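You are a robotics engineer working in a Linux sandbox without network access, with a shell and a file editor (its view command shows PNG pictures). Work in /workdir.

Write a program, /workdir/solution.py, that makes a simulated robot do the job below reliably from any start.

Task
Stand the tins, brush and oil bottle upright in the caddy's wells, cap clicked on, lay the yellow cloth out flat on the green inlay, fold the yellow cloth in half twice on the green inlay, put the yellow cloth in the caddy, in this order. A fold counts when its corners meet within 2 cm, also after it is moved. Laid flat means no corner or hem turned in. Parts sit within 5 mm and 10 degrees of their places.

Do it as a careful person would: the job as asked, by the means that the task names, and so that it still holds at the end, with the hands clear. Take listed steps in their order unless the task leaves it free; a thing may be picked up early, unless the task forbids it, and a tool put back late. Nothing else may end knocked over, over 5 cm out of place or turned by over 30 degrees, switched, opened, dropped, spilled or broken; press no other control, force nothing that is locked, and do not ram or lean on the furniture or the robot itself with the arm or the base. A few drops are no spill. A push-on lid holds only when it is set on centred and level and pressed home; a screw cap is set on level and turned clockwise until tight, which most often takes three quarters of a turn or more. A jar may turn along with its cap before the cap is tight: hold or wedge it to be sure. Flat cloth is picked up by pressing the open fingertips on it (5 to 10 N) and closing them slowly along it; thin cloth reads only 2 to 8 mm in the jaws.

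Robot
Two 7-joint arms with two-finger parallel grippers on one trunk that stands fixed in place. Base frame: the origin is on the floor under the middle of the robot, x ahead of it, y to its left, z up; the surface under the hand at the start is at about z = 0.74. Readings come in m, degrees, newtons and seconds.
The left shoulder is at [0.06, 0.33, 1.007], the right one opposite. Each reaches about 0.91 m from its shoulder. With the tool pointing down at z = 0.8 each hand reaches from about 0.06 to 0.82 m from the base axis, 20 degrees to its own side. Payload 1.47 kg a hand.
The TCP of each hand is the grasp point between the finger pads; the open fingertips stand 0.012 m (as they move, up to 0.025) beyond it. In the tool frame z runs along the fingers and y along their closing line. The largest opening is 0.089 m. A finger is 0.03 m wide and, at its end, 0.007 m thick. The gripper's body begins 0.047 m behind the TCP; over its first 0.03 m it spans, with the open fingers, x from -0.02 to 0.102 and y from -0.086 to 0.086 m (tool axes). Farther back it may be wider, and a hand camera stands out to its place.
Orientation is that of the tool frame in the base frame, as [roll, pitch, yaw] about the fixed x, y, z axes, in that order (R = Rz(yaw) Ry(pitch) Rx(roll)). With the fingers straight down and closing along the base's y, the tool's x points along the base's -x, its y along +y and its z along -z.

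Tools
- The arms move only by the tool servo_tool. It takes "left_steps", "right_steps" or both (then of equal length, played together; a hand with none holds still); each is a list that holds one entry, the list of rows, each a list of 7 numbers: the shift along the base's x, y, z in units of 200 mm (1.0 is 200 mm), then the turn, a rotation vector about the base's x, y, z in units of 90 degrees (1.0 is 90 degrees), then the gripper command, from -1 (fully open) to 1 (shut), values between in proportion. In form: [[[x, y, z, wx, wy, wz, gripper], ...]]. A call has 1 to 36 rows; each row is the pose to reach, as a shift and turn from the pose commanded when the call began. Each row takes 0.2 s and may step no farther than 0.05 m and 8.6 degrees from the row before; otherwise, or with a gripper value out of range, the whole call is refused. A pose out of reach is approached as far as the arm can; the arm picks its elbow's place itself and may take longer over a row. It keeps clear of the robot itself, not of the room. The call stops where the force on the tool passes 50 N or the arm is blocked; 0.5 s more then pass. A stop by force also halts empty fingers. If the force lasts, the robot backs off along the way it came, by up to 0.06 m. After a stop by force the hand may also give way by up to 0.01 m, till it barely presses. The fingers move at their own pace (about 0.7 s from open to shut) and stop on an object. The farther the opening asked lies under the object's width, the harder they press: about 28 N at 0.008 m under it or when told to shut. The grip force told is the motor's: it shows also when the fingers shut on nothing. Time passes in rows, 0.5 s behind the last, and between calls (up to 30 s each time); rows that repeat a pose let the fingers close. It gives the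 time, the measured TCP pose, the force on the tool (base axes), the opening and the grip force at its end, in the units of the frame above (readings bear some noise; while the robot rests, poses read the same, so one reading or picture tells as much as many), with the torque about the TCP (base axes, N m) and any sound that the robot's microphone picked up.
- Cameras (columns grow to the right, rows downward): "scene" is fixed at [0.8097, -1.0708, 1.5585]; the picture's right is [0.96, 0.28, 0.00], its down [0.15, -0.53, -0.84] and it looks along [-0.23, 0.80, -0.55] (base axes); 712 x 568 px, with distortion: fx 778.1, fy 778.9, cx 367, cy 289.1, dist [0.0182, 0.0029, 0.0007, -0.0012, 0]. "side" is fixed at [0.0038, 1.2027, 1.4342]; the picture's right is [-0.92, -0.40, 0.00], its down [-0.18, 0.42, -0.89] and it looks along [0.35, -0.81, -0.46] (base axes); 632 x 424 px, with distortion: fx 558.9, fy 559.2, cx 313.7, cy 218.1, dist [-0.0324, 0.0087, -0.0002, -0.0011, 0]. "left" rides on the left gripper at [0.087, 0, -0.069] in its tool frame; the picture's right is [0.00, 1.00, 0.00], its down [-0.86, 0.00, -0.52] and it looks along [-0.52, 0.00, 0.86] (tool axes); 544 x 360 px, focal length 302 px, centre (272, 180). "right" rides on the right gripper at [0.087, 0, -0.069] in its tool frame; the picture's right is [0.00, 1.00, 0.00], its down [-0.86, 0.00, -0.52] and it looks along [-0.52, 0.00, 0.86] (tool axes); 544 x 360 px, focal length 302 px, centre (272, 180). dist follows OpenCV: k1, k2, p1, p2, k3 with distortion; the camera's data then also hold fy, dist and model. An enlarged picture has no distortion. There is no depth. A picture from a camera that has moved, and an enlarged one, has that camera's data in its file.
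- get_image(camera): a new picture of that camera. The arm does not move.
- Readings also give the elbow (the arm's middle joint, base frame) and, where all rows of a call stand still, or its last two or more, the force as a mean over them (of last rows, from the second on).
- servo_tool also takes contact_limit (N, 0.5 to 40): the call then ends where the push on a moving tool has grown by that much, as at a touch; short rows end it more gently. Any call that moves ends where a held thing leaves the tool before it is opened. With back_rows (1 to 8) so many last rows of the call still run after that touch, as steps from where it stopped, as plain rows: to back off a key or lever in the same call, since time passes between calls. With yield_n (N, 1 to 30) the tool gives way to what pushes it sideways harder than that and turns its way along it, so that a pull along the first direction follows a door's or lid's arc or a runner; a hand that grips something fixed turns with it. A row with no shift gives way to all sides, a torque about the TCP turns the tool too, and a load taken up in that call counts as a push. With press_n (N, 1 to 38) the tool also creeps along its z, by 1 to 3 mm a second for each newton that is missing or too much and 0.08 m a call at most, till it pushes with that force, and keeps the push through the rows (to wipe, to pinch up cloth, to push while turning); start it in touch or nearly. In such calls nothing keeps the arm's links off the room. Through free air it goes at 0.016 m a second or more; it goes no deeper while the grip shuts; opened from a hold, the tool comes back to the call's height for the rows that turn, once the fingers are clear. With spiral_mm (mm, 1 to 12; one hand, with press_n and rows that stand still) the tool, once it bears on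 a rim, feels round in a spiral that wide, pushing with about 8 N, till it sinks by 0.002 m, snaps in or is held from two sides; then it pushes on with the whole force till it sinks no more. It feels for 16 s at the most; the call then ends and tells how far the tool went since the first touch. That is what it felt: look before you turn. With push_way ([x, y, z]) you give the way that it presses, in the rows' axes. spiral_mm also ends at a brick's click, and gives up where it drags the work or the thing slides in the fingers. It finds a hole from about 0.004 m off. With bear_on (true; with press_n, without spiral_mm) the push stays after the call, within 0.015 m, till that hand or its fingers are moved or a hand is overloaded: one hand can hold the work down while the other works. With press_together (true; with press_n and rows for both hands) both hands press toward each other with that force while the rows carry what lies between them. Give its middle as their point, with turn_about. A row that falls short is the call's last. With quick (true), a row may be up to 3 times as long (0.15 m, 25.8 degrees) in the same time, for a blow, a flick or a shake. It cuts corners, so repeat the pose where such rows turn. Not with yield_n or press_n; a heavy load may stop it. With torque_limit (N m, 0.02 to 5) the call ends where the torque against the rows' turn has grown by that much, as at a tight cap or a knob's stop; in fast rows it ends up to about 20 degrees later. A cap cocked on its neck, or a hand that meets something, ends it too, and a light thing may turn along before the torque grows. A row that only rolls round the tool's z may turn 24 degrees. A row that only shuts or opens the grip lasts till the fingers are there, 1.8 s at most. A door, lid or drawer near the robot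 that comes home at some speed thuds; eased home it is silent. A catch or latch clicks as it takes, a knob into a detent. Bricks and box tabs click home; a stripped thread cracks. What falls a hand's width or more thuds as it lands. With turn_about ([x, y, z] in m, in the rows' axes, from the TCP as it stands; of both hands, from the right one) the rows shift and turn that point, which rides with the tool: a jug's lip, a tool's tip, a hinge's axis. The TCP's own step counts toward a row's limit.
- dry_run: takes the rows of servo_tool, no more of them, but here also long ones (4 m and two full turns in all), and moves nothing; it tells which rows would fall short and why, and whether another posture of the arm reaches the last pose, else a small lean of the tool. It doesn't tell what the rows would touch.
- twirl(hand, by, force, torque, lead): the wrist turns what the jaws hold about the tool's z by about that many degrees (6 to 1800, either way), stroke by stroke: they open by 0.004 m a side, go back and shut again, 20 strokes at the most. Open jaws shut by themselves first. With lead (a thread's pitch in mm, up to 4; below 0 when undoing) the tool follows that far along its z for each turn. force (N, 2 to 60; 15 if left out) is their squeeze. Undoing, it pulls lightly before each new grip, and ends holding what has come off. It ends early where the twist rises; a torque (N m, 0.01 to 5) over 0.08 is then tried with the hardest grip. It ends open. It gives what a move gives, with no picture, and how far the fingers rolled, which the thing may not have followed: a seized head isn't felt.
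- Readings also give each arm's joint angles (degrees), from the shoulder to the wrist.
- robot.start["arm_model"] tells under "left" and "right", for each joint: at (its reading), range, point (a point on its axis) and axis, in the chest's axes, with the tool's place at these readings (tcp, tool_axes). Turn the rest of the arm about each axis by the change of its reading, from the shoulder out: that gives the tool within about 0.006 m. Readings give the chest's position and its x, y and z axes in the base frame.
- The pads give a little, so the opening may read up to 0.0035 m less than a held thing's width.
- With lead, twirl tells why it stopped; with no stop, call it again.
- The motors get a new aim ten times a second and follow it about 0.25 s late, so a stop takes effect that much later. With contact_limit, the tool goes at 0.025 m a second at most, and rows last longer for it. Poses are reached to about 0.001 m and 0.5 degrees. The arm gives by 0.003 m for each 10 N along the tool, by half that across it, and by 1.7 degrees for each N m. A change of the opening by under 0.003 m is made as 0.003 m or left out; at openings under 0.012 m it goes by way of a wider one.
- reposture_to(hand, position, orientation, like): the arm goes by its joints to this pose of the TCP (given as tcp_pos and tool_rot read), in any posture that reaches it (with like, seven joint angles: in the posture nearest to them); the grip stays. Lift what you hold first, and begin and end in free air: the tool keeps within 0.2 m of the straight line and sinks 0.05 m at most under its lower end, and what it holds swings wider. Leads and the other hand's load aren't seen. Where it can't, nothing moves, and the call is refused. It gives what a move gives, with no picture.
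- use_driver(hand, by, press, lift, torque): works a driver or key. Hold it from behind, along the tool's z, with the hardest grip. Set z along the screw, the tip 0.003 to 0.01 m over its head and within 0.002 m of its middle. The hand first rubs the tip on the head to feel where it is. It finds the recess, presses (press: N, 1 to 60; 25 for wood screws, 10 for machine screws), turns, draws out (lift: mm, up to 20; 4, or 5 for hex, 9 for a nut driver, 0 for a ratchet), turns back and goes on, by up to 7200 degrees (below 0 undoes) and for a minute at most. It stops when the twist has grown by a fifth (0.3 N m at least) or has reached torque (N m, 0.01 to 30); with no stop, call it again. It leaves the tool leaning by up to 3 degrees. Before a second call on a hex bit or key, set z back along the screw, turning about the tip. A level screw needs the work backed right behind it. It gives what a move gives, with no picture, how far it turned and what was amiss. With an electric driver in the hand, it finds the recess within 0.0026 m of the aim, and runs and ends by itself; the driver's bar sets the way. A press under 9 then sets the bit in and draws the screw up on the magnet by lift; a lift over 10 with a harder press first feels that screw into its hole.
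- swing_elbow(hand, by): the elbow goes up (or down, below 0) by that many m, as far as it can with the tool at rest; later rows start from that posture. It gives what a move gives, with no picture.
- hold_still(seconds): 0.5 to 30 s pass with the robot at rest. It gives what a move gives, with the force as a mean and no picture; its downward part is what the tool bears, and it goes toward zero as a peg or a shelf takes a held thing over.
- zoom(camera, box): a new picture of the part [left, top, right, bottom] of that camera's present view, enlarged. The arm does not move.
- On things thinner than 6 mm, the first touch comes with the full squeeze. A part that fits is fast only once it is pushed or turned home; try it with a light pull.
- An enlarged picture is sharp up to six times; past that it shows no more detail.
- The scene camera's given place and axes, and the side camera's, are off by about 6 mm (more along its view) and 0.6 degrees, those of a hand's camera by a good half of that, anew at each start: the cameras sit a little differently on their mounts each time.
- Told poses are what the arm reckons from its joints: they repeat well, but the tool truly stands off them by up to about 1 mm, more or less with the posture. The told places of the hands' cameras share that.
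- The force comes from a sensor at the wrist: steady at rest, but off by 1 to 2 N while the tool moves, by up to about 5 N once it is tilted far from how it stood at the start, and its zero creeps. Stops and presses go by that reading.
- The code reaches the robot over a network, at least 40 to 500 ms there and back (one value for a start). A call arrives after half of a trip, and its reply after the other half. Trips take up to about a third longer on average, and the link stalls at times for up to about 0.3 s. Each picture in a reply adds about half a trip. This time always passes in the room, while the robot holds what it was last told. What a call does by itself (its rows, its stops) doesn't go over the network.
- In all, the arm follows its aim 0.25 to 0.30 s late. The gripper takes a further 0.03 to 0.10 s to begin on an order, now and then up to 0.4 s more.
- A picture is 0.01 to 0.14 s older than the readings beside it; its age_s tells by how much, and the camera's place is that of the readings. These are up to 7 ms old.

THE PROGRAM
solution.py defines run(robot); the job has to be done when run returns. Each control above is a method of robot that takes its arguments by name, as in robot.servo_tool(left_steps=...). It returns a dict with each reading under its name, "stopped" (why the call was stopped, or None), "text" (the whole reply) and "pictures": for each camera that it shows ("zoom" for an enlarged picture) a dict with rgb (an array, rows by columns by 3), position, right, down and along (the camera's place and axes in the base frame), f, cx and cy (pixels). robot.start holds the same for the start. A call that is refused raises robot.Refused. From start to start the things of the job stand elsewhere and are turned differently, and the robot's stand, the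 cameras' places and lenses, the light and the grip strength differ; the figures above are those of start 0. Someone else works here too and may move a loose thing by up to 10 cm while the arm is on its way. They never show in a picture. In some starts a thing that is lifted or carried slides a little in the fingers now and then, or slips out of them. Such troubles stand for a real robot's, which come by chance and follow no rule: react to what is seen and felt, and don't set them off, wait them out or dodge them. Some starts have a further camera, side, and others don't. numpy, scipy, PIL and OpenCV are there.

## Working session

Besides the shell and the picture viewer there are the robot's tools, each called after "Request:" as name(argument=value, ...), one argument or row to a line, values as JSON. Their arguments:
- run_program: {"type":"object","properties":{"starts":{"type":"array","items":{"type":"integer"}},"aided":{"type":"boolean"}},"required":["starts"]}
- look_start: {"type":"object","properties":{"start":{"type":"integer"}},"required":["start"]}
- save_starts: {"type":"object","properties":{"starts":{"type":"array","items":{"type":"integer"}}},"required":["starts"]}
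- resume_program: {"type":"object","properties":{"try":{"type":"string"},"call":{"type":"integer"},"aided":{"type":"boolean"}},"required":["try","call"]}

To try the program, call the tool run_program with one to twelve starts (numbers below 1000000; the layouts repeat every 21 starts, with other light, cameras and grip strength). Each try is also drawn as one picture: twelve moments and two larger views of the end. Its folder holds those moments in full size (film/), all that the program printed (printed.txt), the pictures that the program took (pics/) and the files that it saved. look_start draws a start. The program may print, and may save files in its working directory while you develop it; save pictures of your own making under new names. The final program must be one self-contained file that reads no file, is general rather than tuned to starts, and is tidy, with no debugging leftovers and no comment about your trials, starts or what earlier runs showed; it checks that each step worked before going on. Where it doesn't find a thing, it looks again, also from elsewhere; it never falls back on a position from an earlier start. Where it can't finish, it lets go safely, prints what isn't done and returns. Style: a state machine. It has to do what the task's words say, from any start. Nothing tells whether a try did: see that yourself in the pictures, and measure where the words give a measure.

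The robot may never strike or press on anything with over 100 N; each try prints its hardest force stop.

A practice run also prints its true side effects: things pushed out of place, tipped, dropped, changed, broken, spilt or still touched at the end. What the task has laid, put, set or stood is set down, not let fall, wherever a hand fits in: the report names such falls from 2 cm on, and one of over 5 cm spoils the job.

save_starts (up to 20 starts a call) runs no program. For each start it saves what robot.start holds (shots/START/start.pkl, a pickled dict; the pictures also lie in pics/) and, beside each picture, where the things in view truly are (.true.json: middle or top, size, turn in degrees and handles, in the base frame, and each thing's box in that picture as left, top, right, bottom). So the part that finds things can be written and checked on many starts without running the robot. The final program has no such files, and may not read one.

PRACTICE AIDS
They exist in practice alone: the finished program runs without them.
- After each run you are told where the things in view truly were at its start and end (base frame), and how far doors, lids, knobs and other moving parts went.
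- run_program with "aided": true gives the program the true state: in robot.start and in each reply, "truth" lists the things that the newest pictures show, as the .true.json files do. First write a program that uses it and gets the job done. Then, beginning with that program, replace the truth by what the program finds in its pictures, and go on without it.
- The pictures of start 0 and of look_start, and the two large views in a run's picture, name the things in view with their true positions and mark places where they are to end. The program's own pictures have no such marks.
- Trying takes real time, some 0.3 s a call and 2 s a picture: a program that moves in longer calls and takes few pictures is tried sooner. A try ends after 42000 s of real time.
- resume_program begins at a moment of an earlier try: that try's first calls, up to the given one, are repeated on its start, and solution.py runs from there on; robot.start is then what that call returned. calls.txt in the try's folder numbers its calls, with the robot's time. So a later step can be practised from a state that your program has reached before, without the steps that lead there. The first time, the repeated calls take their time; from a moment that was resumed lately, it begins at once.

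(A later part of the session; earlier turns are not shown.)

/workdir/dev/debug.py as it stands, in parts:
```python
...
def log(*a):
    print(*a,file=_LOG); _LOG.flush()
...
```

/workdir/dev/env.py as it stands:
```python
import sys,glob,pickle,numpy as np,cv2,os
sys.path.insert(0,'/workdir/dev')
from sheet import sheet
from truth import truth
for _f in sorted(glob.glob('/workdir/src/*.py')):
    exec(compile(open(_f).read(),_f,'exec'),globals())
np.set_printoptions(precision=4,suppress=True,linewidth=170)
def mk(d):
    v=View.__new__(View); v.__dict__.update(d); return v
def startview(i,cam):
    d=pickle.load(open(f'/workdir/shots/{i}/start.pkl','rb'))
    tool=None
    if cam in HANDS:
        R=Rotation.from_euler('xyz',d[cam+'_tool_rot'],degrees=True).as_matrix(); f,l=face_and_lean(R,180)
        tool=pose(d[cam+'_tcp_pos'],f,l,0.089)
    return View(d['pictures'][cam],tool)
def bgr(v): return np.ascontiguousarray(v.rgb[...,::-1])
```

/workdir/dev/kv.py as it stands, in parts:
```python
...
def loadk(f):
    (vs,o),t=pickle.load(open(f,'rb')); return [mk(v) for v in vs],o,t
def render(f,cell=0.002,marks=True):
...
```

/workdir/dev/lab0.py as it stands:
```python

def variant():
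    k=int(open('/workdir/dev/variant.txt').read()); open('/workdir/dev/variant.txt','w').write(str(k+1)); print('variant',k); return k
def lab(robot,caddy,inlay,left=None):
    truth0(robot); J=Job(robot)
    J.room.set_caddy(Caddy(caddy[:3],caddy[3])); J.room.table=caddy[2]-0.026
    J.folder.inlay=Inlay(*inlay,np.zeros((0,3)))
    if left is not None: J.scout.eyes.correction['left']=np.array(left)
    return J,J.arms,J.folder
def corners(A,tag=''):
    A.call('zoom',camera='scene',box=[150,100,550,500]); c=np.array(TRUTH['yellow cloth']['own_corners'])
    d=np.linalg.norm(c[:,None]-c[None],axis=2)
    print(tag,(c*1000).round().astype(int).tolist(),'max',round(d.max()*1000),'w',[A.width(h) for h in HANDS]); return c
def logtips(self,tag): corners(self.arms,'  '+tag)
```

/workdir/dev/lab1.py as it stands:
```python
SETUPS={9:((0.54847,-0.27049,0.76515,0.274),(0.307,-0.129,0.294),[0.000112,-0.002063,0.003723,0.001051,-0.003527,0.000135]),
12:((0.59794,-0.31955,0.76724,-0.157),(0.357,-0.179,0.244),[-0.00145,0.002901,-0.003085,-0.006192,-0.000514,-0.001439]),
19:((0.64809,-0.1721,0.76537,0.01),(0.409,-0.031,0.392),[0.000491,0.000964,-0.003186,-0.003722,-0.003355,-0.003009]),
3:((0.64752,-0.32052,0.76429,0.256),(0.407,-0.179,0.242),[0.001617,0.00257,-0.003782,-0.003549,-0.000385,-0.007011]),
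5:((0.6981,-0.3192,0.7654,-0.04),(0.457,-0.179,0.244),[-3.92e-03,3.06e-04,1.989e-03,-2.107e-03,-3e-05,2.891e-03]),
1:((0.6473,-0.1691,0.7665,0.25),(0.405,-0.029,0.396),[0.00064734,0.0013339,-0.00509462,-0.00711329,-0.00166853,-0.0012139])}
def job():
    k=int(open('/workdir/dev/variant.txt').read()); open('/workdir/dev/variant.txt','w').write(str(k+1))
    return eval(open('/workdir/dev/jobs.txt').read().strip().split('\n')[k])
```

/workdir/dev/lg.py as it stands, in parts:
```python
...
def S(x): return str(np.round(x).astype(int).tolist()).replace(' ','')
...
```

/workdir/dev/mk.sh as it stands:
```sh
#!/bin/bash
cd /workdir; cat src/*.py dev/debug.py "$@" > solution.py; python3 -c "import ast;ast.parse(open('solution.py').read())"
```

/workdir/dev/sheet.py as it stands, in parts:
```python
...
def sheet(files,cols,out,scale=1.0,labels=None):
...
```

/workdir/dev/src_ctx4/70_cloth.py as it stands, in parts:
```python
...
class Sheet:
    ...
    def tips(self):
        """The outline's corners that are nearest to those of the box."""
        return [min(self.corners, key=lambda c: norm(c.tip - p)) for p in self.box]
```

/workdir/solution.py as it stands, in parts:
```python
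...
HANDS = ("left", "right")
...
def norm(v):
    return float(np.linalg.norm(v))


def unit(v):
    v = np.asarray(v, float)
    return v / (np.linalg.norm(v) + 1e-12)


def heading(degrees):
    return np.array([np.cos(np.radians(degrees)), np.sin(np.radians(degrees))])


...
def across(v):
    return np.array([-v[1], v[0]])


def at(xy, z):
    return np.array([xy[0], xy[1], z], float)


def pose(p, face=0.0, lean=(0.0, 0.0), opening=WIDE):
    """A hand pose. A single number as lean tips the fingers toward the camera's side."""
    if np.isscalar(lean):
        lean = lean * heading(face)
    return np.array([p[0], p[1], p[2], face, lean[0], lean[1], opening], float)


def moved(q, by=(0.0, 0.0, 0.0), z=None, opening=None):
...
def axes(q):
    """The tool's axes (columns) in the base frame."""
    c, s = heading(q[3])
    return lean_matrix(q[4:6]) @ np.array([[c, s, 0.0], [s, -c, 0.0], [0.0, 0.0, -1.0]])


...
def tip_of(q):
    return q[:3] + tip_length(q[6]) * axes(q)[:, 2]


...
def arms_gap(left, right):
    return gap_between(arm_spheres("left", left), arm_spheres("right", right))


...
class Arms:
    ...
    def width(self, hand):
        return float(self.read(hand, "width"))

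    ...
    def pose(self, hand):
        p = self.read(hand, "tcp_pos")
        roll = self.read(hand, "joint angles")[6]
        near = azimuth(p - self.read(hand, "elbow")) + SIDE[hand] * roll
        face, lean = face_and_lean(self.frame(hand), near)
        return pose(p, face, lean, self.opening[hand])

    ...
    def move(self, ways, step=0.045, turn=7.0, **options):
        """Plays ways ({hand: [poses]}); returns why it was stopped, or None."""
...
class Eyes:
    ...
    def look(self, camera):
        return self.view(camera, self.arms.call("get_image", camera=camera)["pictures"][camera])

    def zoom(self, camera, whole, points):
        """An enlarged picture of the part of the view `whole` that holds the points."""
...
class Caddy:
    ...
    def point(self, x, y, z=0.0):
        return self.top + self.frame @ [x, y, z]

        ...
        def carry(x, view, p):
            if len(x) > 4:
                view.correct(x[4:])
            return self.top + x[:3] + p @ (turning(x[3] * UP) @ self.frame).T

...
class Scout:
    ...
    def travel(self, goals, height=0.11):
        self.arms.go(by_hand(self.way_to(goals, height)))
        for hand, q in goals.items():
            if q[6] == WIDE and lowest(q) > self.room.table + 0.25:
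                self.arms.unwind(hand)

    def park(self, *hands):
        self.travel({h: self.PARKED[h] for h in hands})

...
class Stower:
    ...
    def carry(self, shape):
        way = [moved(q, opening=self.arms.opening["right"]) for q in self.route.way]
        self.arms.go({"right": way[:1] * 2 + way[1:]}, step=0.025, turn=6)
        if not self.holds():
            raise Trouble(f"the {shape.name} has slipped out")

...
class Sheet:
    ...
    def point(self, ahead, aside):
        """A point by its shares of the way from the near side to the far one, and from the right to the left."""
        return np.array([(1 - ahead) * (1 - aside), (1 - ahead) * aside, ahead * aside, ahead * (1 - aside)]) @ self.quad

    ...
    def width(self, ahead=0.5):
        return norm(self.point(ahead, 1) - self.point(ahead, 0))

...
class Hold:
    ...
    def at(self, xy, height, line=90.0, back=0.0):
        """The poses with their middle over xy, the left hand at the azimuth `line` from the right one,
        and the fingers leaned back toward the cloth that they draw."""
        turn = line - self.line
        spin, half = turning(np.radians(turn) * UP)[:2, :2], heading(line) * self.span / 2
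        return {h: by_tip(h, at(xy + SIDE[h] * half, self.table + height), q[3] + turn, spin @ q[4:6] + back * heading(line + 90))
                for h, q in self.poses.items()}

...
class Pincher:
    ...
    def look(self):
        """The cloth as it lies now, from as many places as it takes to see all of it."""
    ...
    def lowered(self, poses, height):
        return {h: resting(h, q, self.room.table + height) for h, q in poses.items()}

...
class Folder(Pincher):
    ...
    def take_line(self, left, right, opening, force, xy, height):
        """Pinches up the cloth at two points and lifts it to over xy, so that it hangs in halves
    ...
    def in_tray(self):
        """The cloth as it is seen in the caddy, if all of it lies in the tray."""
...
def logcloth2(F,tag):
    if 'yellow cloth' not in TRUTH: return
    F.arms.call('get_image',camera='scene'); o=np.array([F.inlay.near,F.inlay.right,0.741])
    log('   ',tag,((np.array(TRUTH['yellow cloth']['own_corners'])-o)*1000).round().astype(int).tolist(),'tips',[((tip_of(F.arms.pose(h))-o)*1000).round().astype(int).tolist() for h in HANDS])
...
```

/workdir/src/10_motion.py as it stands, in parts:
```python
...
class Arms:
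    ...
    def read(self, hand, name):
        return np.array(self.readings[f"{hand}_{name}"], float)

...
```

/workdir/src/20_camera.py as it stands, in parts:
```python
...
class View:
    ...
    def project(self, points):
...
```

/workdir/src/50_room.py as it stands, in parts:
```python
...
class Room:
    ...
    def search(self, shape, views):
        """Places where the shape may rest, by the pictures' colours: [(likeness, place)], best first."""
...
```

```bash
cd /workdir; cat > dev/li.py <<'E'
"""aim of fold 2 versus the truth"""
exec(open('/workdir/dev/lg.py').read().split('for pat in')[0])
for d in sorted(glob.glob('/workdir/runs/'+sys.argv[1]),key=lambda d:int(d.split('start')[-1])):
    L=open(d+'/log.txt').read().split('\n'); o=None
    for i,l in enumerate(L):
        t=l.split()
        if not t: continue
        if t[0]=='inlay': o=np.array([float(t[1]),float(t[2])])
        if t[0]=='SHEET' and ' c ' in l: c=np.array(eval(re.search(r' c (.*) pairs',l).group(1))).astype(float)
        if t[0]=='FOLD' and float(t[-1])<0.2:
            line=float(t[2]); mid=np.array([float(x) for x in re.search(r'\[(.*)\]',l).group(1).split()]); span=float(t[-1])
            r=(mid-o-np.array([np.cos(np.radians(line)),np.sin(np.radians(line))])*span/2)*1000; le=2*(mid-o)*1000-r
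            ys=[];js=[]
            for m in L[i:i+60]:
                if m.split()[:1]==['pinched']: tips=eval(m.split('tips')[1]); cp=np.array(eval(m.split('pinched')[1].split('tips')[0])); break
                k=re.search(r'L\[([^\]]*)\].* R\[([^\]]*)\]',m)
                if k: ys.append(f"{float(k.group(1).split(',')[1])*1000-o[1]*1000-le[1]:.0f}/{float(k.group(2).split(',')[1])*1000-o[1]*1000-r[1]:.0f}")
            print(d.split('start')[-1],'line',line,'aim-centre01',round(r[1]-c[:2,1].mean()-np.tan(np.radians(line))*(r[0]-30),1),'23',round(r[1]-c[2:,1].mean()-np.tan(np.radians(line))*(r[0]-30),1),'drift',' '.join(ys),'moved',S(cp[:,1]-c[:,1]))
E
python dev/li.py '048*'; awk '/FOLD line/{n++} n==2' runs/048_start0/log.txt | head -28 | cut -c1-210
```

```text
0 line -0.6 aim-centre01 -0.5 23 -1.0 drift -0/0 0/-1 -1/1 -1/1 -2/1 -1/1 -2/2 -1/1 0/-1 moved [-24,37,35,-30]
1 line 0.9 aim-centre01 3.0 23 -4.0 drift 0/0 0/-1 -1/1 -2/2 -1/2 -1/1 -0/-1 moved [53,-38,-38,35]
3 line 1.8 aim-centre01 -5.2 23 -0.2 drift 1/-1 -0/-0 -1/0 -2/-0 -2/-0 -2/0 -2/-0 -1/-0 0/-1 moved [-38,50,43,-38]
9 line 0.1 aim-centre01 1.3 23 -1.2 drift 0/-0 -0/0 -1/1 -1/1 -2/1 -2/1 -2/2 -1/2 -0/1 -0/-0 moved [46,-37,-37,49]
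10 line 0.1 aim-centre01 -1.4 23 1.1 drift -0/-2 -0/1 -1/2 -1/2 -2/3 -1/1 0/-0 moved [-25,33,33,-29]
10 line -0.8 aim-centre01 -3.3 23 2.7 drift -0/1 1/-0 -2/2 -2/2 -2/2 -2/2 -2/2 -3/2 -2/2 -1/0 1/-0 moved [-26,34,37,-33]
11 line -1.2 aim-centre01 -0.4 23 1.1 drift -0/-0 1/0 -1/1 -1/1 -1/2 -2/2 -1/1 1/1 moved [-28,37,38,-32]
12 line -0.6 aim-centre01 0.8 23 1.3 drift -0/0 0/0 -2/2 -2/2 -1/3 -0/1 0/-0 moved [-38,37,36,-38]
15 line 0.6 aim-centre01 0.8 23 -0.2 drift 0/1 -0/-1 -1/-0 -2/0 -2/0 -1/0 -0/-1 -0/-0 -0/-1 moved [-36,35,36,-38]
17 line -0.2 aim-centre01 -4.3 23 0.2 drift -1/0 1/-0 -1/1 -1/1 -1/2 -1/2 -1/3 -1/1 0/-0 moved [-29,36,36,-33]
17 line 0.2 aim-centre01 2.0 23 -4.0 drift -0/-0 -0/-1 -1/1 -1/1 -2/1 -2/2 -1/1 0/-1 moved [46,-29,-22,29]
17 line 0.8 aim-centre01 1.9 23 -4.1 drift 1/0 -1/-0 -1/1 -1/2 -2/2 -1/2 -1/1 -0/-0 moved [38,-37,-38,33]
19 line 0.0 aim-centre01 -0.9 23 -8.4 drift 0/-0 0/-0 -1/2 -1/1 -1/2 -1/1 -0/0 0/-0 moved [32,-44,-52,31]
   FOLD line -0.6 [0.5256 0.0706] 0.1371
#217 servo_tool t=433.1 real1  n2 L[0.5966, 0.0695, 0.7726][-1, -6, 0] F[0.6, 0.1, 0.0] w0.0705 g0.0 n2 R[0.4481, 0.0718, 0.7763][0, 30, 0] F[-0.2, 0.2, 0.8] w0.0688 g0.0
#218 servo_tool t=434.1 real2  n1 L[0.596, 0.07, 0.7636][0, -6, 0] F[0.9, -0.3, 0.0] w0.0705 g0.0 n1 R[0.4485, 0.0705, 0.768][-1, 30, 0] F[-0.7, 0.0, 0.9] w0.0688 g0.0
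#219 servo_tool t=436.2 real12 {'press_n': 10.4, 'push_way': [0, 0, -1]} n4 L[0.5985, 0.0689, 0.7607][-1, -5, 0] F[-0.4, 0.5, 10.2] w0.0693 g3.7 n4 R[0.4495, 0.0721, 0.7658][0, 30, 0] F[-1.4, -1.6, 11.5] w0.070
   press left 10.2 -0.17 [-5.2  -0.35]
   press right 10.7 0.21 [30.3  -0.16]
#220 servo_tool t=437.8 real9 {'press_n': 10.4, 'push_way': [0, 0, -1]} n4 L[0.5985, 0.0685, 0.7607][-1, -5, 0] F[-0.7, 0.3, 9.9] w0.0693 g3.0 n4 R[0.4493, 0.072, 0.766][-1, 30, 0] F[-0.8, -1.4, 10.2] w0.07 g2.
   press left 9.9 -0.18 [-5.2  -0.15]
   press right 9.4 0.09 [30.3  -0.21]
#221 servo_tool t=439.4 real11 {'press_n': 10.4, 'push_way': [0, 0, -1]} n4 L[0.5987, 0.0681, 0.7604][-1, -5, 0] F[-0.8, 0.1, 9.8] w0.0693 g2.3 n4 R[0.4493, 0.072, 0.766][-1, 30, 0] F[-0.8, -1.2, 10.2] w0.07 g2
   press left 9.8 -0.16 [-5.3   0.06]
   press right 9.4 0.1 [30.3  -0.21]
#222 servo_tool t=440.9 real15 {'press_n': 10.4, 'push_way': [0, 0, -1]} n4 L[0.5987, 0.0684, 0.7604][-1, -5, 0] F[-0.1, -0.4, 9.5] w0.0693 g3.2 n4 R[0.4493, 0.072, 0.766][-1, 30, 0] F[-0.8, -1.4, 10.2] w0.07 g
   press left 9.5 0.0 [-5.2  -0.05]
   press right 9.4 0.04 [30.3  -0.21]
#223 servo_tool t=450.1 real69 {'press_n': 10.4, 'push_way': [0, 0, -1]} n11 L[0.5993, 0.0683, 0.7668][0, -5, 0] F[-0.2, -0.2, 11.3] w0.0073 g3.0 n11 R[0.4502, 0.0734, 0.7711][-1, 30, 0] F[0.3, -0.2, 11.6] w0.0
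#224 servo_tool t=451.5 real11 {'press_n': 3, 'push_way': [0, 0, -1]} n3 L[0.5975, 0.069, 0.7672][0, -6, 0] F[1.2, -0.2, 3.3] w0.0035 g24.8 n3 R[0.4489, 0.0721, 0.7715][-1, 30, -1] F[-0.1, -0.1, 4.4] w0.0045 g9
#225 servo_tool t=452.7 real10  n2 L[0.596, 0.0699, 0.7889][0, -6, 1] F[0.4, -0.4, -0.6] w0.0035 g24.9 n2 R[0.448, 0.0706, 0.7939][-1, 30, -1] F[-0.4, -0.4, 0.3] w0.0045 g9.2
   PINCH 10 [0.0035, 0.0045] [[-0.602, -6.0, 0.063, 0.07], [-0.602, 29.998, -0.315, 0.07]]
#226 get_image t=None real3 {'camera': 'scene'}
    pinched [[41, 326, 0], [31, 89, 0], [28, 92, 9], [33, 316, 0]] tips [[186, 199, 24], [53, 199, 32]]
#227 servo_tool t=458.9 real40  n24 L[0.4211, 0.2209, 0.9227][81, -1, -6] F[0.5, -0.4, -0.9] w0.0035 g24.4 n24 R[0.3972, 0.0734, 0.9199][81, 4, 29] F[0.2, -0.3, -0.3] w0.0045 g9.5
#228 servo_tool t=460.0 real7  n2 L[0.3961, 0.2324, 0.924][90, 0, -6] F[0.7, -1.2, -0.7] w0.0035 g24.7 n2 R[0.3969, 0.0802, 0.9212][90, 0, 30] F[-0.1, 1.3, -0.3] w0.0045 g8.9
#229 servo_tool t=461.6 real11  n4 L[0.3234, 0.232, 0.9239][90, -15, -6] F[1.4, -1.3, -0.1] w0.0035 g24.8 n4 R[0.3228, 0.0807, 0.9207][90, -15, 30] F[0.2, 0.7, -0.3] w0.0045 g9.2
#230 servo_tool t=463.6 real13  n6 L[0.3233, 0.2319, 0.8125][90, -15, -6] F[1.1, -1.0, 0.0] w0.0035 g23.7 n6 R[0.3239, 0.0805, 0.8093][90, -15, 30] F[0.2, 0.7, -0.5] w0.0045 g8.8
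#231 servo_tool t=467.7 real27  n14 L[0.5532, 0.2322, 0.7835][90, -15, -6] F[0.9, -0.8, -0.1] w0.0035 g24.5 n14 R[0.5519, 0.0808, 0.7816][90, -15, 30] F[-0.6, 0.7, 2.1] w0.0035 g28.3
#232 get_image t=None real3 {'camera': 'scene'}
    straight [[7, 217, 0], [32, 206, 4], [33, 200, 0], [18, 205, 4]] tips [[140, 359, 19], [139, 222, 20]]
```

```bash
cd /workdir; grep -h "PINCH 10 \[[0-9.]*\] " runs/048_start{3,9,11,12,15,19}/log.txt | cut -c1-80; python - <<'E'
import sys; sys.argv=['x']
exec(open('/workdir/dev/kv.py').read().split("if __name__")[0])
F=[];L=[]
for s,ks in ((0,(10,11,12,14,16,18,20)),(2,(5,6,7,8,9,10,11)),(5,(10,11,12,13,14,15,17)),(1,(6,7,8,10,11,14,15)),(10,(4,5,6,7,8,9,10))):
    for k in ks:
        F.append(render(glob.glob(f'/workdir/runs/048_start{s}/k{k:02d}_*.pkl')[0],0.0024)); L.append(f'{s}:{k}')
sheet(F,7,'/workdir/dev/a.png',1,L)
E
for s in 0 10; do grep -E "SHEET" runs/048_start$s/log.txt | sed -n "$([ $s = 0 ] && echo '11,13p;15p;17p;19p;21p' || echo '5,11p')" | cut -d'|' -f1 | tr -d ' ' ; done; grep -E "SHEET" runs/048_start1/log.txt | sed -n '6,8p' | cut -d'|' -f1 | tr -d ' '
```

```text
   PINCH 10 [0.0099] [[33.126, 0.0, 0.0, 0.045]]
   PINCH 10 [0.0024] [[4.307, 0.0, 0.0, 0.045]]
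   PINCH 10 [0.0032] [[21.117, 5.597, 2.162, 0.045]]
   PINCH 10 [0.0038] [[28.223, 0.0, 0.0, 0.045]]
   PINCH 10 [0.0096] [[59.267, 15.331, 25.787, 0.045]]
   PINCH 10 [0.0079] [[28.037, 10.592, 5.641, 0.045]]
SHEETk10area0.977L[296,282]W[416,411]short[3,13,-3,-3,0,0,7,5,8,6]over[-75,-6,7]
SHEETk11area0.960L[282,287]W[417,409]short[15,10,-3,-3,1,1,7,7,6,4]over[-56,2,-8]
SHEETk12area0.974L[292,290]W[413,405]short[5,7,1,1,5,5,12,6,1,0]over[-23,19,-15]
SHEETk14area0.990L[295,292]W[416,409]short[2,4,-3,-3,1,1,7,2,10,0]over[-28,1,2]
SHEETk16area0.983L[291,291]W[415,411]short[6,6,-2,-2,0,0,4,0,5,0]over[-25,7,16]
SHEETk18area0.998L[296,291]W[416,410]short[2,5,-3,-3,0,0,4,3,-1,0]over[-23,-2,-2]
SHEETk20area0.997L[296,290]W[417,410]short[1,6,-3,-3,0,0,6,1,0,1]over[-26,1,3]
SHEETk4area0.987L[293,291]W[410,414]short[4,5,1,1,-1,-1,3,0,-1,0]over[-21,4,-3]
SHEETk5area0.993L[296,291]W[410,415]short[2,6,1,1,-2,-2,3,0,-2,0]over[-25,3,2]
SHEETk6area0.977L[412,404]W[298,287]short[1,7,2,2,7,7,3,2,8,4]over[-42,-28,-90]
SHEETk7area0.989L[413,410]W[298,289]short[-1,2,1,1,6,6,2,2,9,-1]over[-44,-23,-90]
SHEETk8area0.981L[402,413]W[298,290]short[8,0,1,1,5,5,3,2,2,8]over[-38,-32,-75]
SHEETk9area0.999L[407,416]W[297,294]short[4,-3,1,1,2,2,4,0,3,11]over[-37,-32,-69]
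SHEETk10area0.985L[402,409]W[297,296]short[10,4,1,1,1,1,2,4,0,0]over[-26,-11,-75]
SHEETk5area1.002L[415,416]W[296,292]short[-3,-4,2,2,4,4,2,8,3,0]over[-16,-34,-78]
SHEETk6area1.008L[416,416]W[296,294]short[-4,-4,2,2,3,3,3,10,4,0]over[-17,-34,-75]
SHEETk7area0.989L[293,289]W[417,413]short[5,8,-4,-4,-2,-2,13,3,2,2]over[-23,2,9]
```

View /workdir/dev/a.png

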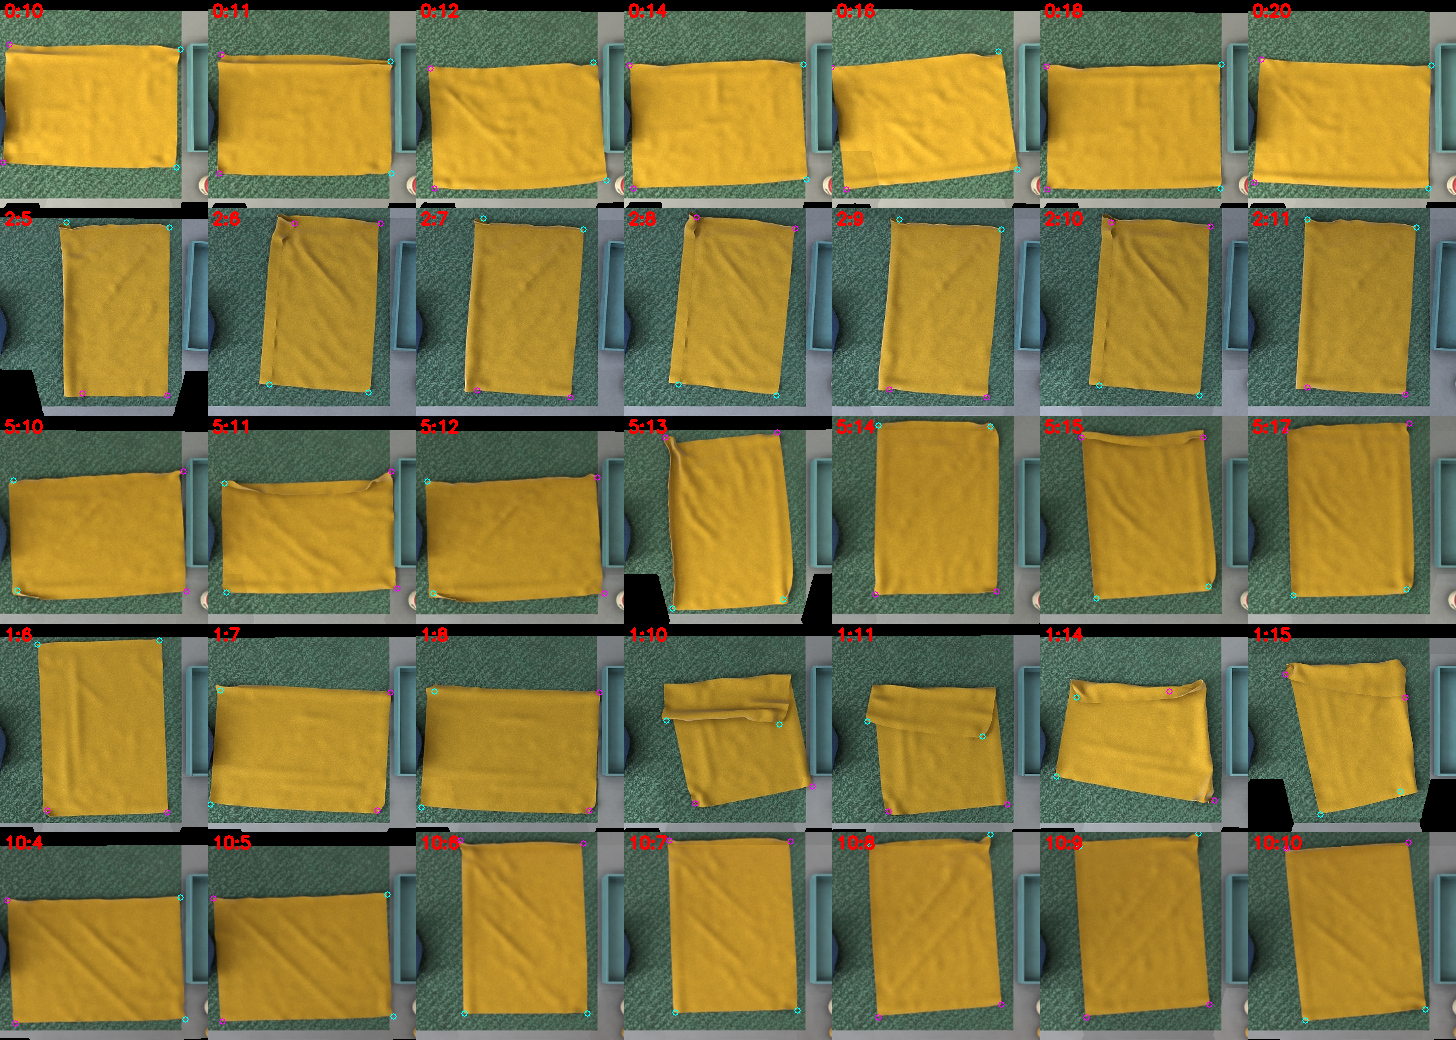

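```bash
cd /workdir; python - <<'E'
import sys; sys.argv=['x']
exec(open('/workdir/dev/kv.py').read().split("if __name__")[0])
F=[];L=[]
for s,ks in ((17,(19,20,21)),(1,(24,25)),(9,(10,))):
    for k in ks:
        f=glob.glob(f'/workdir/runs/048_start{s}/k{k:02d}_*.pkl')[0]; vs,o,t=loadk(f); v=vs[0]; im=np.ascontiguousarray(bgr(v))
        for n,c in enumerate(t['own_corners']): cv2.circle(im,tuple(int(x) for x in v.project(np.array(c))),4,(255,0,255) if n<2 else (255,255,0),1)
        sc=480/max(im.shape[:2]); F.append(cv2.resize(im,None,fx=sc,fy=sc,interpolation=cv2.INTER_AREA)); L.append(f'{s}:{k}')
sheet(F,3,'/workdir/dev/a.png',1,L)
E
python dev/lh.py '048*' 1 | grep -v pinched | cut -c1-150
```

```text
s0 #194 1 k6 L[413,415]W[295,296] flat [[425,348,17],[453,60,4],[39,38,6],[23,329,0]] du -10
   -> k7 L[207,208]W[298,299] [32,350,0][31,52,0] pairs [-3,-4,1] [-4,5,10]
s1 #669 1 k24 L[412,418]W[296,295] flat [[45,9,0],[20,301,11],[423,346,12],[451,63,9]] du 12
   -> k25 L[208,209]W[297,299] [29,49,14][32,337,14] pairs [9,6,-4] [-4,8,-13]
s3 #234 1 k8 L[413,414]W[294,297] flat [[59,385,0],[33,95,0],[440,56,11],[458,347,16]] du -8
   -> k9 L[208,208]W[300,300] [23,342,2][27,50,4] pairs [0,-2,-2] [5,-8,-4]
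s9 #204 1 k7 L[413,416]W[296,293] flat [[433,45,2],[441,338,10],[30,357,4],[20,63,0]] du -6
   -> k8 L[208,207]W[298,298] [29,48,4][30,345,0] pairs [-3,5,-1] [-4,0,4]
s10 #324 1 k13 L[413,414]W[295,296] flat [[436,345,6],[468,54,11],[63,-1,0],[25,289,0]] du 6
   -> k14 L[208,207]W[299,300] [30,348,0][32,52,0] pairs [-4,-4,0] [-7,-1,3]
s10 #552 1 k23 L[417,419]W[296,297] flat [[427,343,2],[425,52,10],[11,43,0],[8,340,0]] du 5
   -> k24 L[208,209]W[300,299] [31,352,1][26,56,0] pairs [-5,-6,-1] [0,-6,5]
s11 #193 1 k6 L[414,410]W[294,293] flat [[442,347,5],[440,64,11],[35,44,0],[30,341,0]] du 11
   -> k7 L[208,206]W[298,296] [32,350,0][26,54,0] pairs [-3,-1,6] [-3,-2,4]
s12 #138 1 k5 L[414,409]W[298,293] flat [[437,335,12],[435,46,12],[27,48,0],[32,342,0]] du 0
   -> k6 L[208,210]W[299,301] [30,347,0][31,50,0] pairs [-3,-3,1] [-2,2,0]
s15 #215 1 k7 L[414,413]W[298,292] flat [[20,306,0],[29,11,0],[428,26,16],[420,307,13]] du -4
   -> k8 L[209,208]W[299,300] [24,311,0][29,20,2] pairs [3,5,0] [0,-3,-2]
s17 #262 1 k10 L[415,418]W[297,295] flat [[430,345,9],[442,51,11],[35,24,0],[17,320,0]] du 5
   -> k11 L[208,208]W[301,299] [30,352,0][30,54,0] pairs [-5,-6,0] [-4,-3,1]
s17 #484 1 k19 L[417,414]W[296,297] flat [[29,24,8],[12,313,11],[422,350,0],[440,54,6]] du 9
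   -> k20 L[209,209]W[300,299] [29,53,12][38,341,18] pairs [2,1,-8] [-7,11,-15]
s17 #642 1 k26 L[415,413]W[297,288] flat [[34,72,4],[63,359,11],[471,328,0],[444,51,7]] du 15
   -> k27 L[209,209]W[298,298] [30,49,10][28,338,12] pairs [4,4,-3] [1,8,-10]
s19 #228 1 k9 L[413,414]W[294,295] flat [[433,53,13],[430,342,2],[16,338,0],[30,59,11]] du -13
   -> k10 L[210,206]W[298,298] [29,52,0][31,348,5] pairs [5,17,11] [-5,-2,-1]
```

View /workdir/dev/a.png

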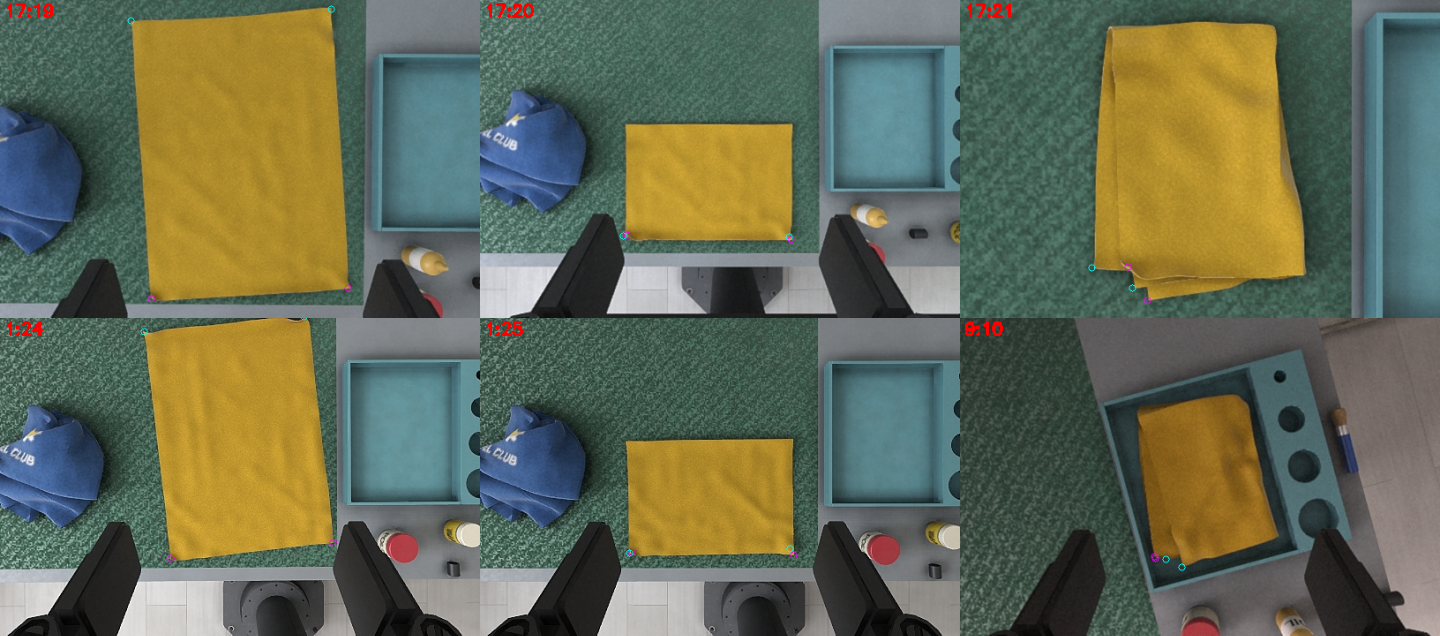

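```bash
cd /workdir; cat > dev/m10.py <<'E'
P=dict(off=0.003,afar=0.04,w2=0.07,stroke=0.0,lev=0.008,back=15,wide=0.02)
def fold_second(self, sheet):
    near, y = self.inlay.near, self.inlay.right + 0.29
    far_end, near_end = sheet.point(1, 0.5), sheet.point(0, 0.5)
    line = unit(far_end - near_end); off=P['off']*across(line)
    hold = self.take_line(far_end - P['afar'] * line+off, near_end + 0.018 * line+off, P['w2'], 10, np.array([near - 0.01, y]), 0.16)
    for height in (0.16, 0.05):
        self.carry([hold.at((near - 0.09, y), height, back=15)] * 2, step=0.025)
    self.carry([hold.at((near + x, y), height, back=15) for x, height in ((0.01, 0.036), (0.094, 0.025), (0.139, 0.02))], step=0.02)
    logcloth2(self, 'straight')
    centre, bend = np.array([near + 0.075, y - 0.165]), []
    for line in range(90, 0, -10):
        poses = hold.at(centre + 0.165 * heading(line) + 0.07 * heading(line - 90), 0.02, line, back=15)
        if bend and (norm(poses["left"][4:6]) > 26 or arms_gap(*poses.values()) < 0.012): break
        bend, onward = bend + [poses], heading(line - 90)
    self.carry(bend + [self.lowered(bend[-1], 0.008)], step=0.02)
    logcloth2(self, 'laid')
def release(F):
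    A=F.arms; tips={h:tip_of(A.pose(h)) for h in HANDS}; line=unit((tips['left']-tips['right'])[:2]); F.ridge=((tips['left']+tips['right'])[:2]/2-0.0*line,across(line))
    A.move({h:[moved(A.pose(h),opening=P['wide'])]*2 for h in HANDS})
    A.move({h:[moved(A.pose(h),-0.06*axes(A.pose(h))[:,2])] for h in HANDS},step=0.015)
def edge_on(F,tag):
    F.eyes.look('scene'); c=np.array(TRUTH['yellow cloth']['own_corners']).mean(0); F.scout.park('left')
    target=c+(0,-0.07,0)
    q=pose(target+(-0.03,0.02,0.075),150,-28); F.scout.travel({'right':q},0.03); v=F.eyes.look('right')
    z=F.eyes.zoom('right',v,np.array([c+(0,0.025,0.035),c+(0,-0.165,-0.005),c+(0.02,0,0.04),c+(-0.01,-0.16,0.04)]))
    im=np.ascontiguousarray(z.rgb[::-1,::-1,::-1]); cv2.imwrite(tag+'.png',im); log('REL',TRUTH['yellow cloth']['top_z'])
Folder.fold_second=fold_second
def run(robot):
    v=job(); P.update(v); log('JOB',v)
    J,A,F=lab(robot,*SETUPS[v['s']]); A.opening={h:0.0 if A.width(h)<0.015 else A.width(h) for h in HANDS}
    for step in v['do']:
        if step=='l': sheet=F.look()
        if step=='2': F.fold_second(sheet)
        if step=='o': release(F)
        if step=='e': edge_on(F,'edge')
        if step=='g': regrasp(F,sheet)
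        if step=='t': log('tray',F.in_tray() is not None)
E
cat > dev/jobs.txt <<'E'
dict(s=9,do='l2ole')
E
echo 0 > dev/variant.txt; dev/mk.sh dev/lab0.py dev/lab1.py dev/m10.py; python -c "import ast;ast.parse(open('solution.py').read())"
```

```text
(no output)
```

Request:
resume_program(
  try="041_start9",
  call=143,
  aided=true,
)

```text
start 9: the program crashed; ended at 317 s after 18 calls; force stops 0; side effects: polishing cloth is still touched; picture: runs/049_start9/film.png
truly, at the start (base frame, m): polish tin middle [0.358, -0.185, 0.762], turned -168.0 degrees; wax tin middle [0.33, -0.364, 0.762], turned 113.0 degrees; oil bottle middle [0.333, -0.301, 0.782], turned 73.0 degrees; dusting brush middle [0.463, -0.07, 0.748], turned 13.0 degrees; black bottle cap middle [0.326, -0.44, 0.749], turned 136.0 degrees; yellow cloth middle [0.486, 0.041, 0.757], its own corners [[0.405, 0.061, 0.741], [0.372, 0.008, 0.762], [0.581, -0.027, 0.741], [0.606, 0.154, 0.742]], 31% lying open; green inlay top [0.588, 0.227, 0.74], turned -90.0 degrees; caddy top [0.548, -0.238, 0.745], turned -90.0 degrees; caddy middle [0.548, -0.27, 0.753], turned -90.0 degrees
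truly, at the end (base frame, m): polish tin middle [0.358, -0.185, 0.762], turned -168.0 degrees; wax tin middle [0.33, -0.364, 0.762], turned 113.0 degrees; oil bottle middle [0.333, -0.301, 0.782], turned 73.0 degrees; dusting brush middle [0.545, -0.433, 0.748], turned -85.0 degrees; black bottle cap middle [0.326, -0.44, 0.749], turned 136.0 degrees; yellow cloth middle [0.433, 0.068, 0.744], its own corners [[0.33, 0.181, 0.743], [0.334, -0.047, 0.743], [0.334, -0.052, 0.741], [0.334, 0.18, 0.742]], 41% lying open; green inlay top [0.588, 0.227, 0.74], turned -90.0 degrees; caddy top [0.548, -0.238, 0.745], turned -90.0 degrees; blue t-shirt middle [0.495, 0.382, 0.762], its own corners (two of the hem, then the upper outer ends) [[0.444, 0.359, 0.743], [0.499, 0.388, 0.742], [0.527, 0.32, 0.741], [0.451, 0.497, 0.741]], the middle of its top edge [0.54, 0.417, 0.742], 22% lying open; caddy middle [0.548, -0.27, 0.753], turned -90.0 degrees
Traceback (most recent call last):
  File "solution.py", line 2343, in run
    if step=='2': F.fold_second(sheet)
                  ~~~~~~~~~~~~~^^^^^^^
  File "solution.py", line 2315, in fold_second
    hold = self.take_line(far_end - P['afar'] * line+off, near_end + 0.018 * line+off, P['w2'], 10, np.array([near - 0.01, y]), 0.16)
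  File "solution.py", line 1976, in take_line
    self.carry([hold.at(hold.middle, height, hold.line)] + hold.lifting(xy, height)[1:], step=0.025)
    ~~~~~~~~~~^^^^^^^^^^^^^^^^^^^^^^^^^^^^^^^^^^^^^^^^^^^^^^^^^^^^^^^^^^^^^^^^^^^^^^^^^^^^^^^^^^^^^^
  File "solution.py", line 1747, in carry
    self.arms.go(by_hand(stations), **options)
    ~~~~~~~~~~~~^^^^^^^^^^^^^^^^^^^^^^^^^^^^^^
  File "solution.py", line 297, in go
    raise Trouble(f"the {h} hand did not arrive ({stopped or 'out of reach'})")
<run_path>.Trouble: the left hand did not arrive (stopped in row 1 (right hand): the arm was blocked (arm near the robot's body); the commanded pose is now the measured one)
```

```bash
cd /workdir; python dev/lg.py '049*'; tail -16 runs/049_start9/calls.txt | tr '\n' '|'
```

```text
049_start9 {s:9,do:l2ole}
  k0 0.513 L[209,208]W[298,300] [23,343,1][28,48,1] pairs [3,-2,-1] [1,-4,-1]
    PINCH 10 [0.0036, 0.0039]
    pinched n [-113,115,120,-113] u [-24,-26,-26,-20]
146 289.0 s servo_tool|147 289.2 s get_image|148 289.7 s zoom|149 290.3 s dry_run|150 294.4 s servo_tool|151 295.5 s servo_tool|152 297.1 s servo_tool|153 298.6 s servo_tool|154 300.2 s servo_tool|155 301.7 s servo_tool|156 303.3 s servo_tool|157 312.8 s servo_tool|158 314.7 s servo_tool|159 315.6 s servo_tool|160 315.8 s get_image|161 316.8 s servo_tool|
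```

View /workdir/runs/049_start9/edge.png

```text
The path /workdir/runs/049_start9/edge.png does not exist. Please provide a valid path.
```

```bash
cd /workdir; grep -E "^#|UNW" runs/049_start9/log.txt | sed -n '1,5p;16,19p' | cut -c1-330; grep -h -B1 -A1 "UNWIND" runs/048_start{0,1,2,5}/log.txt | grep -v "^#.*servo" | cut -c1-170 | head -24; grep -h "blocked" runs/048*/log.txt | cut -c1-330
```

```text
#1 servo_tool t=284.4 real1  n1 L[0.4381, 0.0507, 1.1173][0, 31, 0] F[-0.5, 0.2, 0.0] w0.0888 g0.1 n1 R[0.3604, -0.3802, 1.0803][0, 0, 0] F[0.1, 0.3, -0.4] w0.0888 g0.0
   UNWIND left [-103.7   21.6  154.7  120.2  -37.    63.    63.3]
#2 reposture_to t=288.0 real3 {'hand': 'left', 'position': [0.4381, 0.0507, 1.1173], 'orientation': [179.7, -31.1, -0.1], 'like': [0.0, -15.0, 0.0, 120.2, 0.0, 63.0, 63.3]}
   UNWOUND left [ 23.  -20.7  18.6 121.7 -16.3  55.2  48.3]
#3 servo_tool t=289.0 real1  n1 L[0.4385, 0.051, 1.1151][0, 31, 0] F[-0.2, 0.1, 0.1] w0.0888 g0.1
#14 servo_tool t=312.8 real59 {'press_n': 10.2, 'push_way': [0, 0, -1]} n11 L[0.5014, 0.0709, 0.7669][2, 0, 0] F[-0.6, 1.2, 9.6] w0.0036 g12.2 n11 R[0.343, 0.0689, 0.7708][1, 36, 0] F[0.3, 0.1, 9.9] w0.0084 g2.8
#15 servo_tool t=314.7 real14 {'press_n': 3, 'push_way': [0, 0, -1]} n3 L[0.4995, 0.0716, 0.7673][2, 0, 0] F[-0.7, -0.3, 3.4] w0.0036 g11.8 n3 R[0.3424, 0.0678, 0.7717][1, 36, 0] F[0.6, 1.0, 3.0] w0.0045 g22.3
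#16 servo_tool t=315.6 real7  n2 L[0.4993, 0.0715, 0.7677][2, 0, 0] F[-1.3, 0.7, 1.4] w0.0036 g11.7 n2 R[0.3425, 0.0678, 0.7723][1, 36, 0] F[0.3, 0.6, 2.2] w0.0039 g21.5 | stops so far: 1 stopped in row 1 (right hand): the arm was blocked (arm near the robot's body); the commanded pose is now the measured one
#17 get_image t=None real3 {'camera': 'scene'}
   UNWIND left [ 153.    47.2 -127.2  124.    27.7   59.    16.7]
#354 reposture_to t=711.2 real3 {'hand': 'left', 'position': [0.4185, 0.0525, 1.1153], 'orientation': [179.5, -31.3, 0.2], 'like': [0.0, -15.0, 0.0, 124.0, 0.0, 59.0, 16.
--
   UNWIND left [ 141.    14.9 -112.   108.2   -2.8   50.4   32.8]
#426 reposture_to t=851.0 real4 {'hand': 'left', 'position': [0.5383, 0.0496, 1.1183], 'orientation': [-179.7, -31.2, -0.2], 'like': [0.0, -15.0, 0.0, 108.2, 0.0, 50.4, 3
--
   UNWIND left [143.8 -56.1 -64.2 102.3 -80.8  96.3  73.5]
#594 reposture_to t=1173.0 real3 {'hand': 'left', 'position': [0.5389, 0.0519, 1.1166], 'orientation': [-179.6, -30.9, -0.3], 'like': [0.0, -15.0, 0.0, 102.3, 0.0, 96.3, 
   UNWOUND left [ 40.7  -4.7  -4.3 107.8 -22.9  53.4  45.9]
   UNWIND right [ 115.5   46.2 -144.8  127.5   24.5   92.3  -37.2]
#595 reposture_to t=1177.4 real4 {'hand': 'right', 'position': [0.3597, -0.3797, 1.0807], 'orientation': [179.7, -0.2, -0.1], 'like': [0.0, -15.0, 0.0, 127.5, 0.0, 92.3, 
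--
   UNWIND left [137.3 -45.2 -68.6 103.  -70.9  85.1  71.1]
#711 reposture_to t=1407.5 real3 {'hand': 'left', 'position': [0.5381, 0.0502, 1.1178], 'orientation': [179.9, -31.0, -0.4], 'like': [0.0, -15.0, 0.0, 103.0, 0.0, 85.1, 7
--
   UNWIND right [ 117.3   45.1 -145.7  127.7   23.7   91.6  -36.3]
#19 reposture_to t=46.7 real4 {'hand': 'right', 'position': [0.3603, -0.38, 1.0799], 'orientation': [179.9, -0.3, 0.1], 'like': [0.0, -15.0, 0.0, 127.7, 0.0, 91.6, -36.3]
--
   UNWIND right [-128.8   48.5  142.3  126.8  -27.5   94.6   21.9]
#116 reposture_to t=230.0 real5 {'hand': 'right', 'position': [0.3604, -0.3809, 1.0808], 'orientation': [179.9, 0.1, -0.1], 'like': [0.0, -15.0, 0.0, 126.8, 0.0, 94.6, 21
--
   UNWIND left [ 135.9   31.1 -124.2  118.3   23.7   50.3    3.9]
#152 reposture_to t=303.2 real4 {'hand': 'left', 'position': [0.5386, 0.1503, 1.1187], 'orientation': [179.9, -31.1, -0.2], 'like': [0.0, -15.0, 0.0, 118.3, 0.0, 50.3, 3.
--
#113 servo_tool t=218.7 real4  n7 L[0.8105, 0.2431, 0.7709][91, 12, -1] F[0.0, -0.4, 0.1] w0.0205 g0.1 n7 R[0.8143, 0.0132, 0.7924][92, 27, 56] F[0.0, 0.0, 0.2] w0.0201 g0.1 | the right forearm leant on something, up to 46 N hardest press of base, trunk or arm so far: 42 N stops so far: 1 stopped in row 3 (right hand): the arm w
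#274 servo_tool t=533.6 real6  n2 L[0.7912, 0.2908, 0.7799][92, 7, 0] F[0.5, -0.5, -0.1] w0.0023 g28.0 n2 R[0.7899, 0.0152, 0.7777][112, 18, 56] F[-0.4, 0.4, -0.1] w0.0017 g27.9 | the right forearm leant on something, up to 25 N hardest press of base, trunk or arm so far: 42 N stops so far: 2 stopped in row 2 (right hand): the a
TROUBLE the left hand did not arrive (stopped in row 2 (right hand): the arm was blocked (forearm on something outside); the commanded pose is now the measured one)
#205 servo_tool t=389.7 real6  n8 L[0.8614, 0.1606, 0.7735][97, 34, -2] F[-0.3, -0.3, -0.1] w0.0203 g0.0 n8 R[0.871, -0.1032, 0.7955][109, 44, 50] F[1.6, -1.3, 2.8] w0.0199 g0.0 | the right forearm leant on something, up to 64 N hardest press of base, trunk or arm so far: 63 N stops so far: 1 stopped in row 5 (right hand): the a
```

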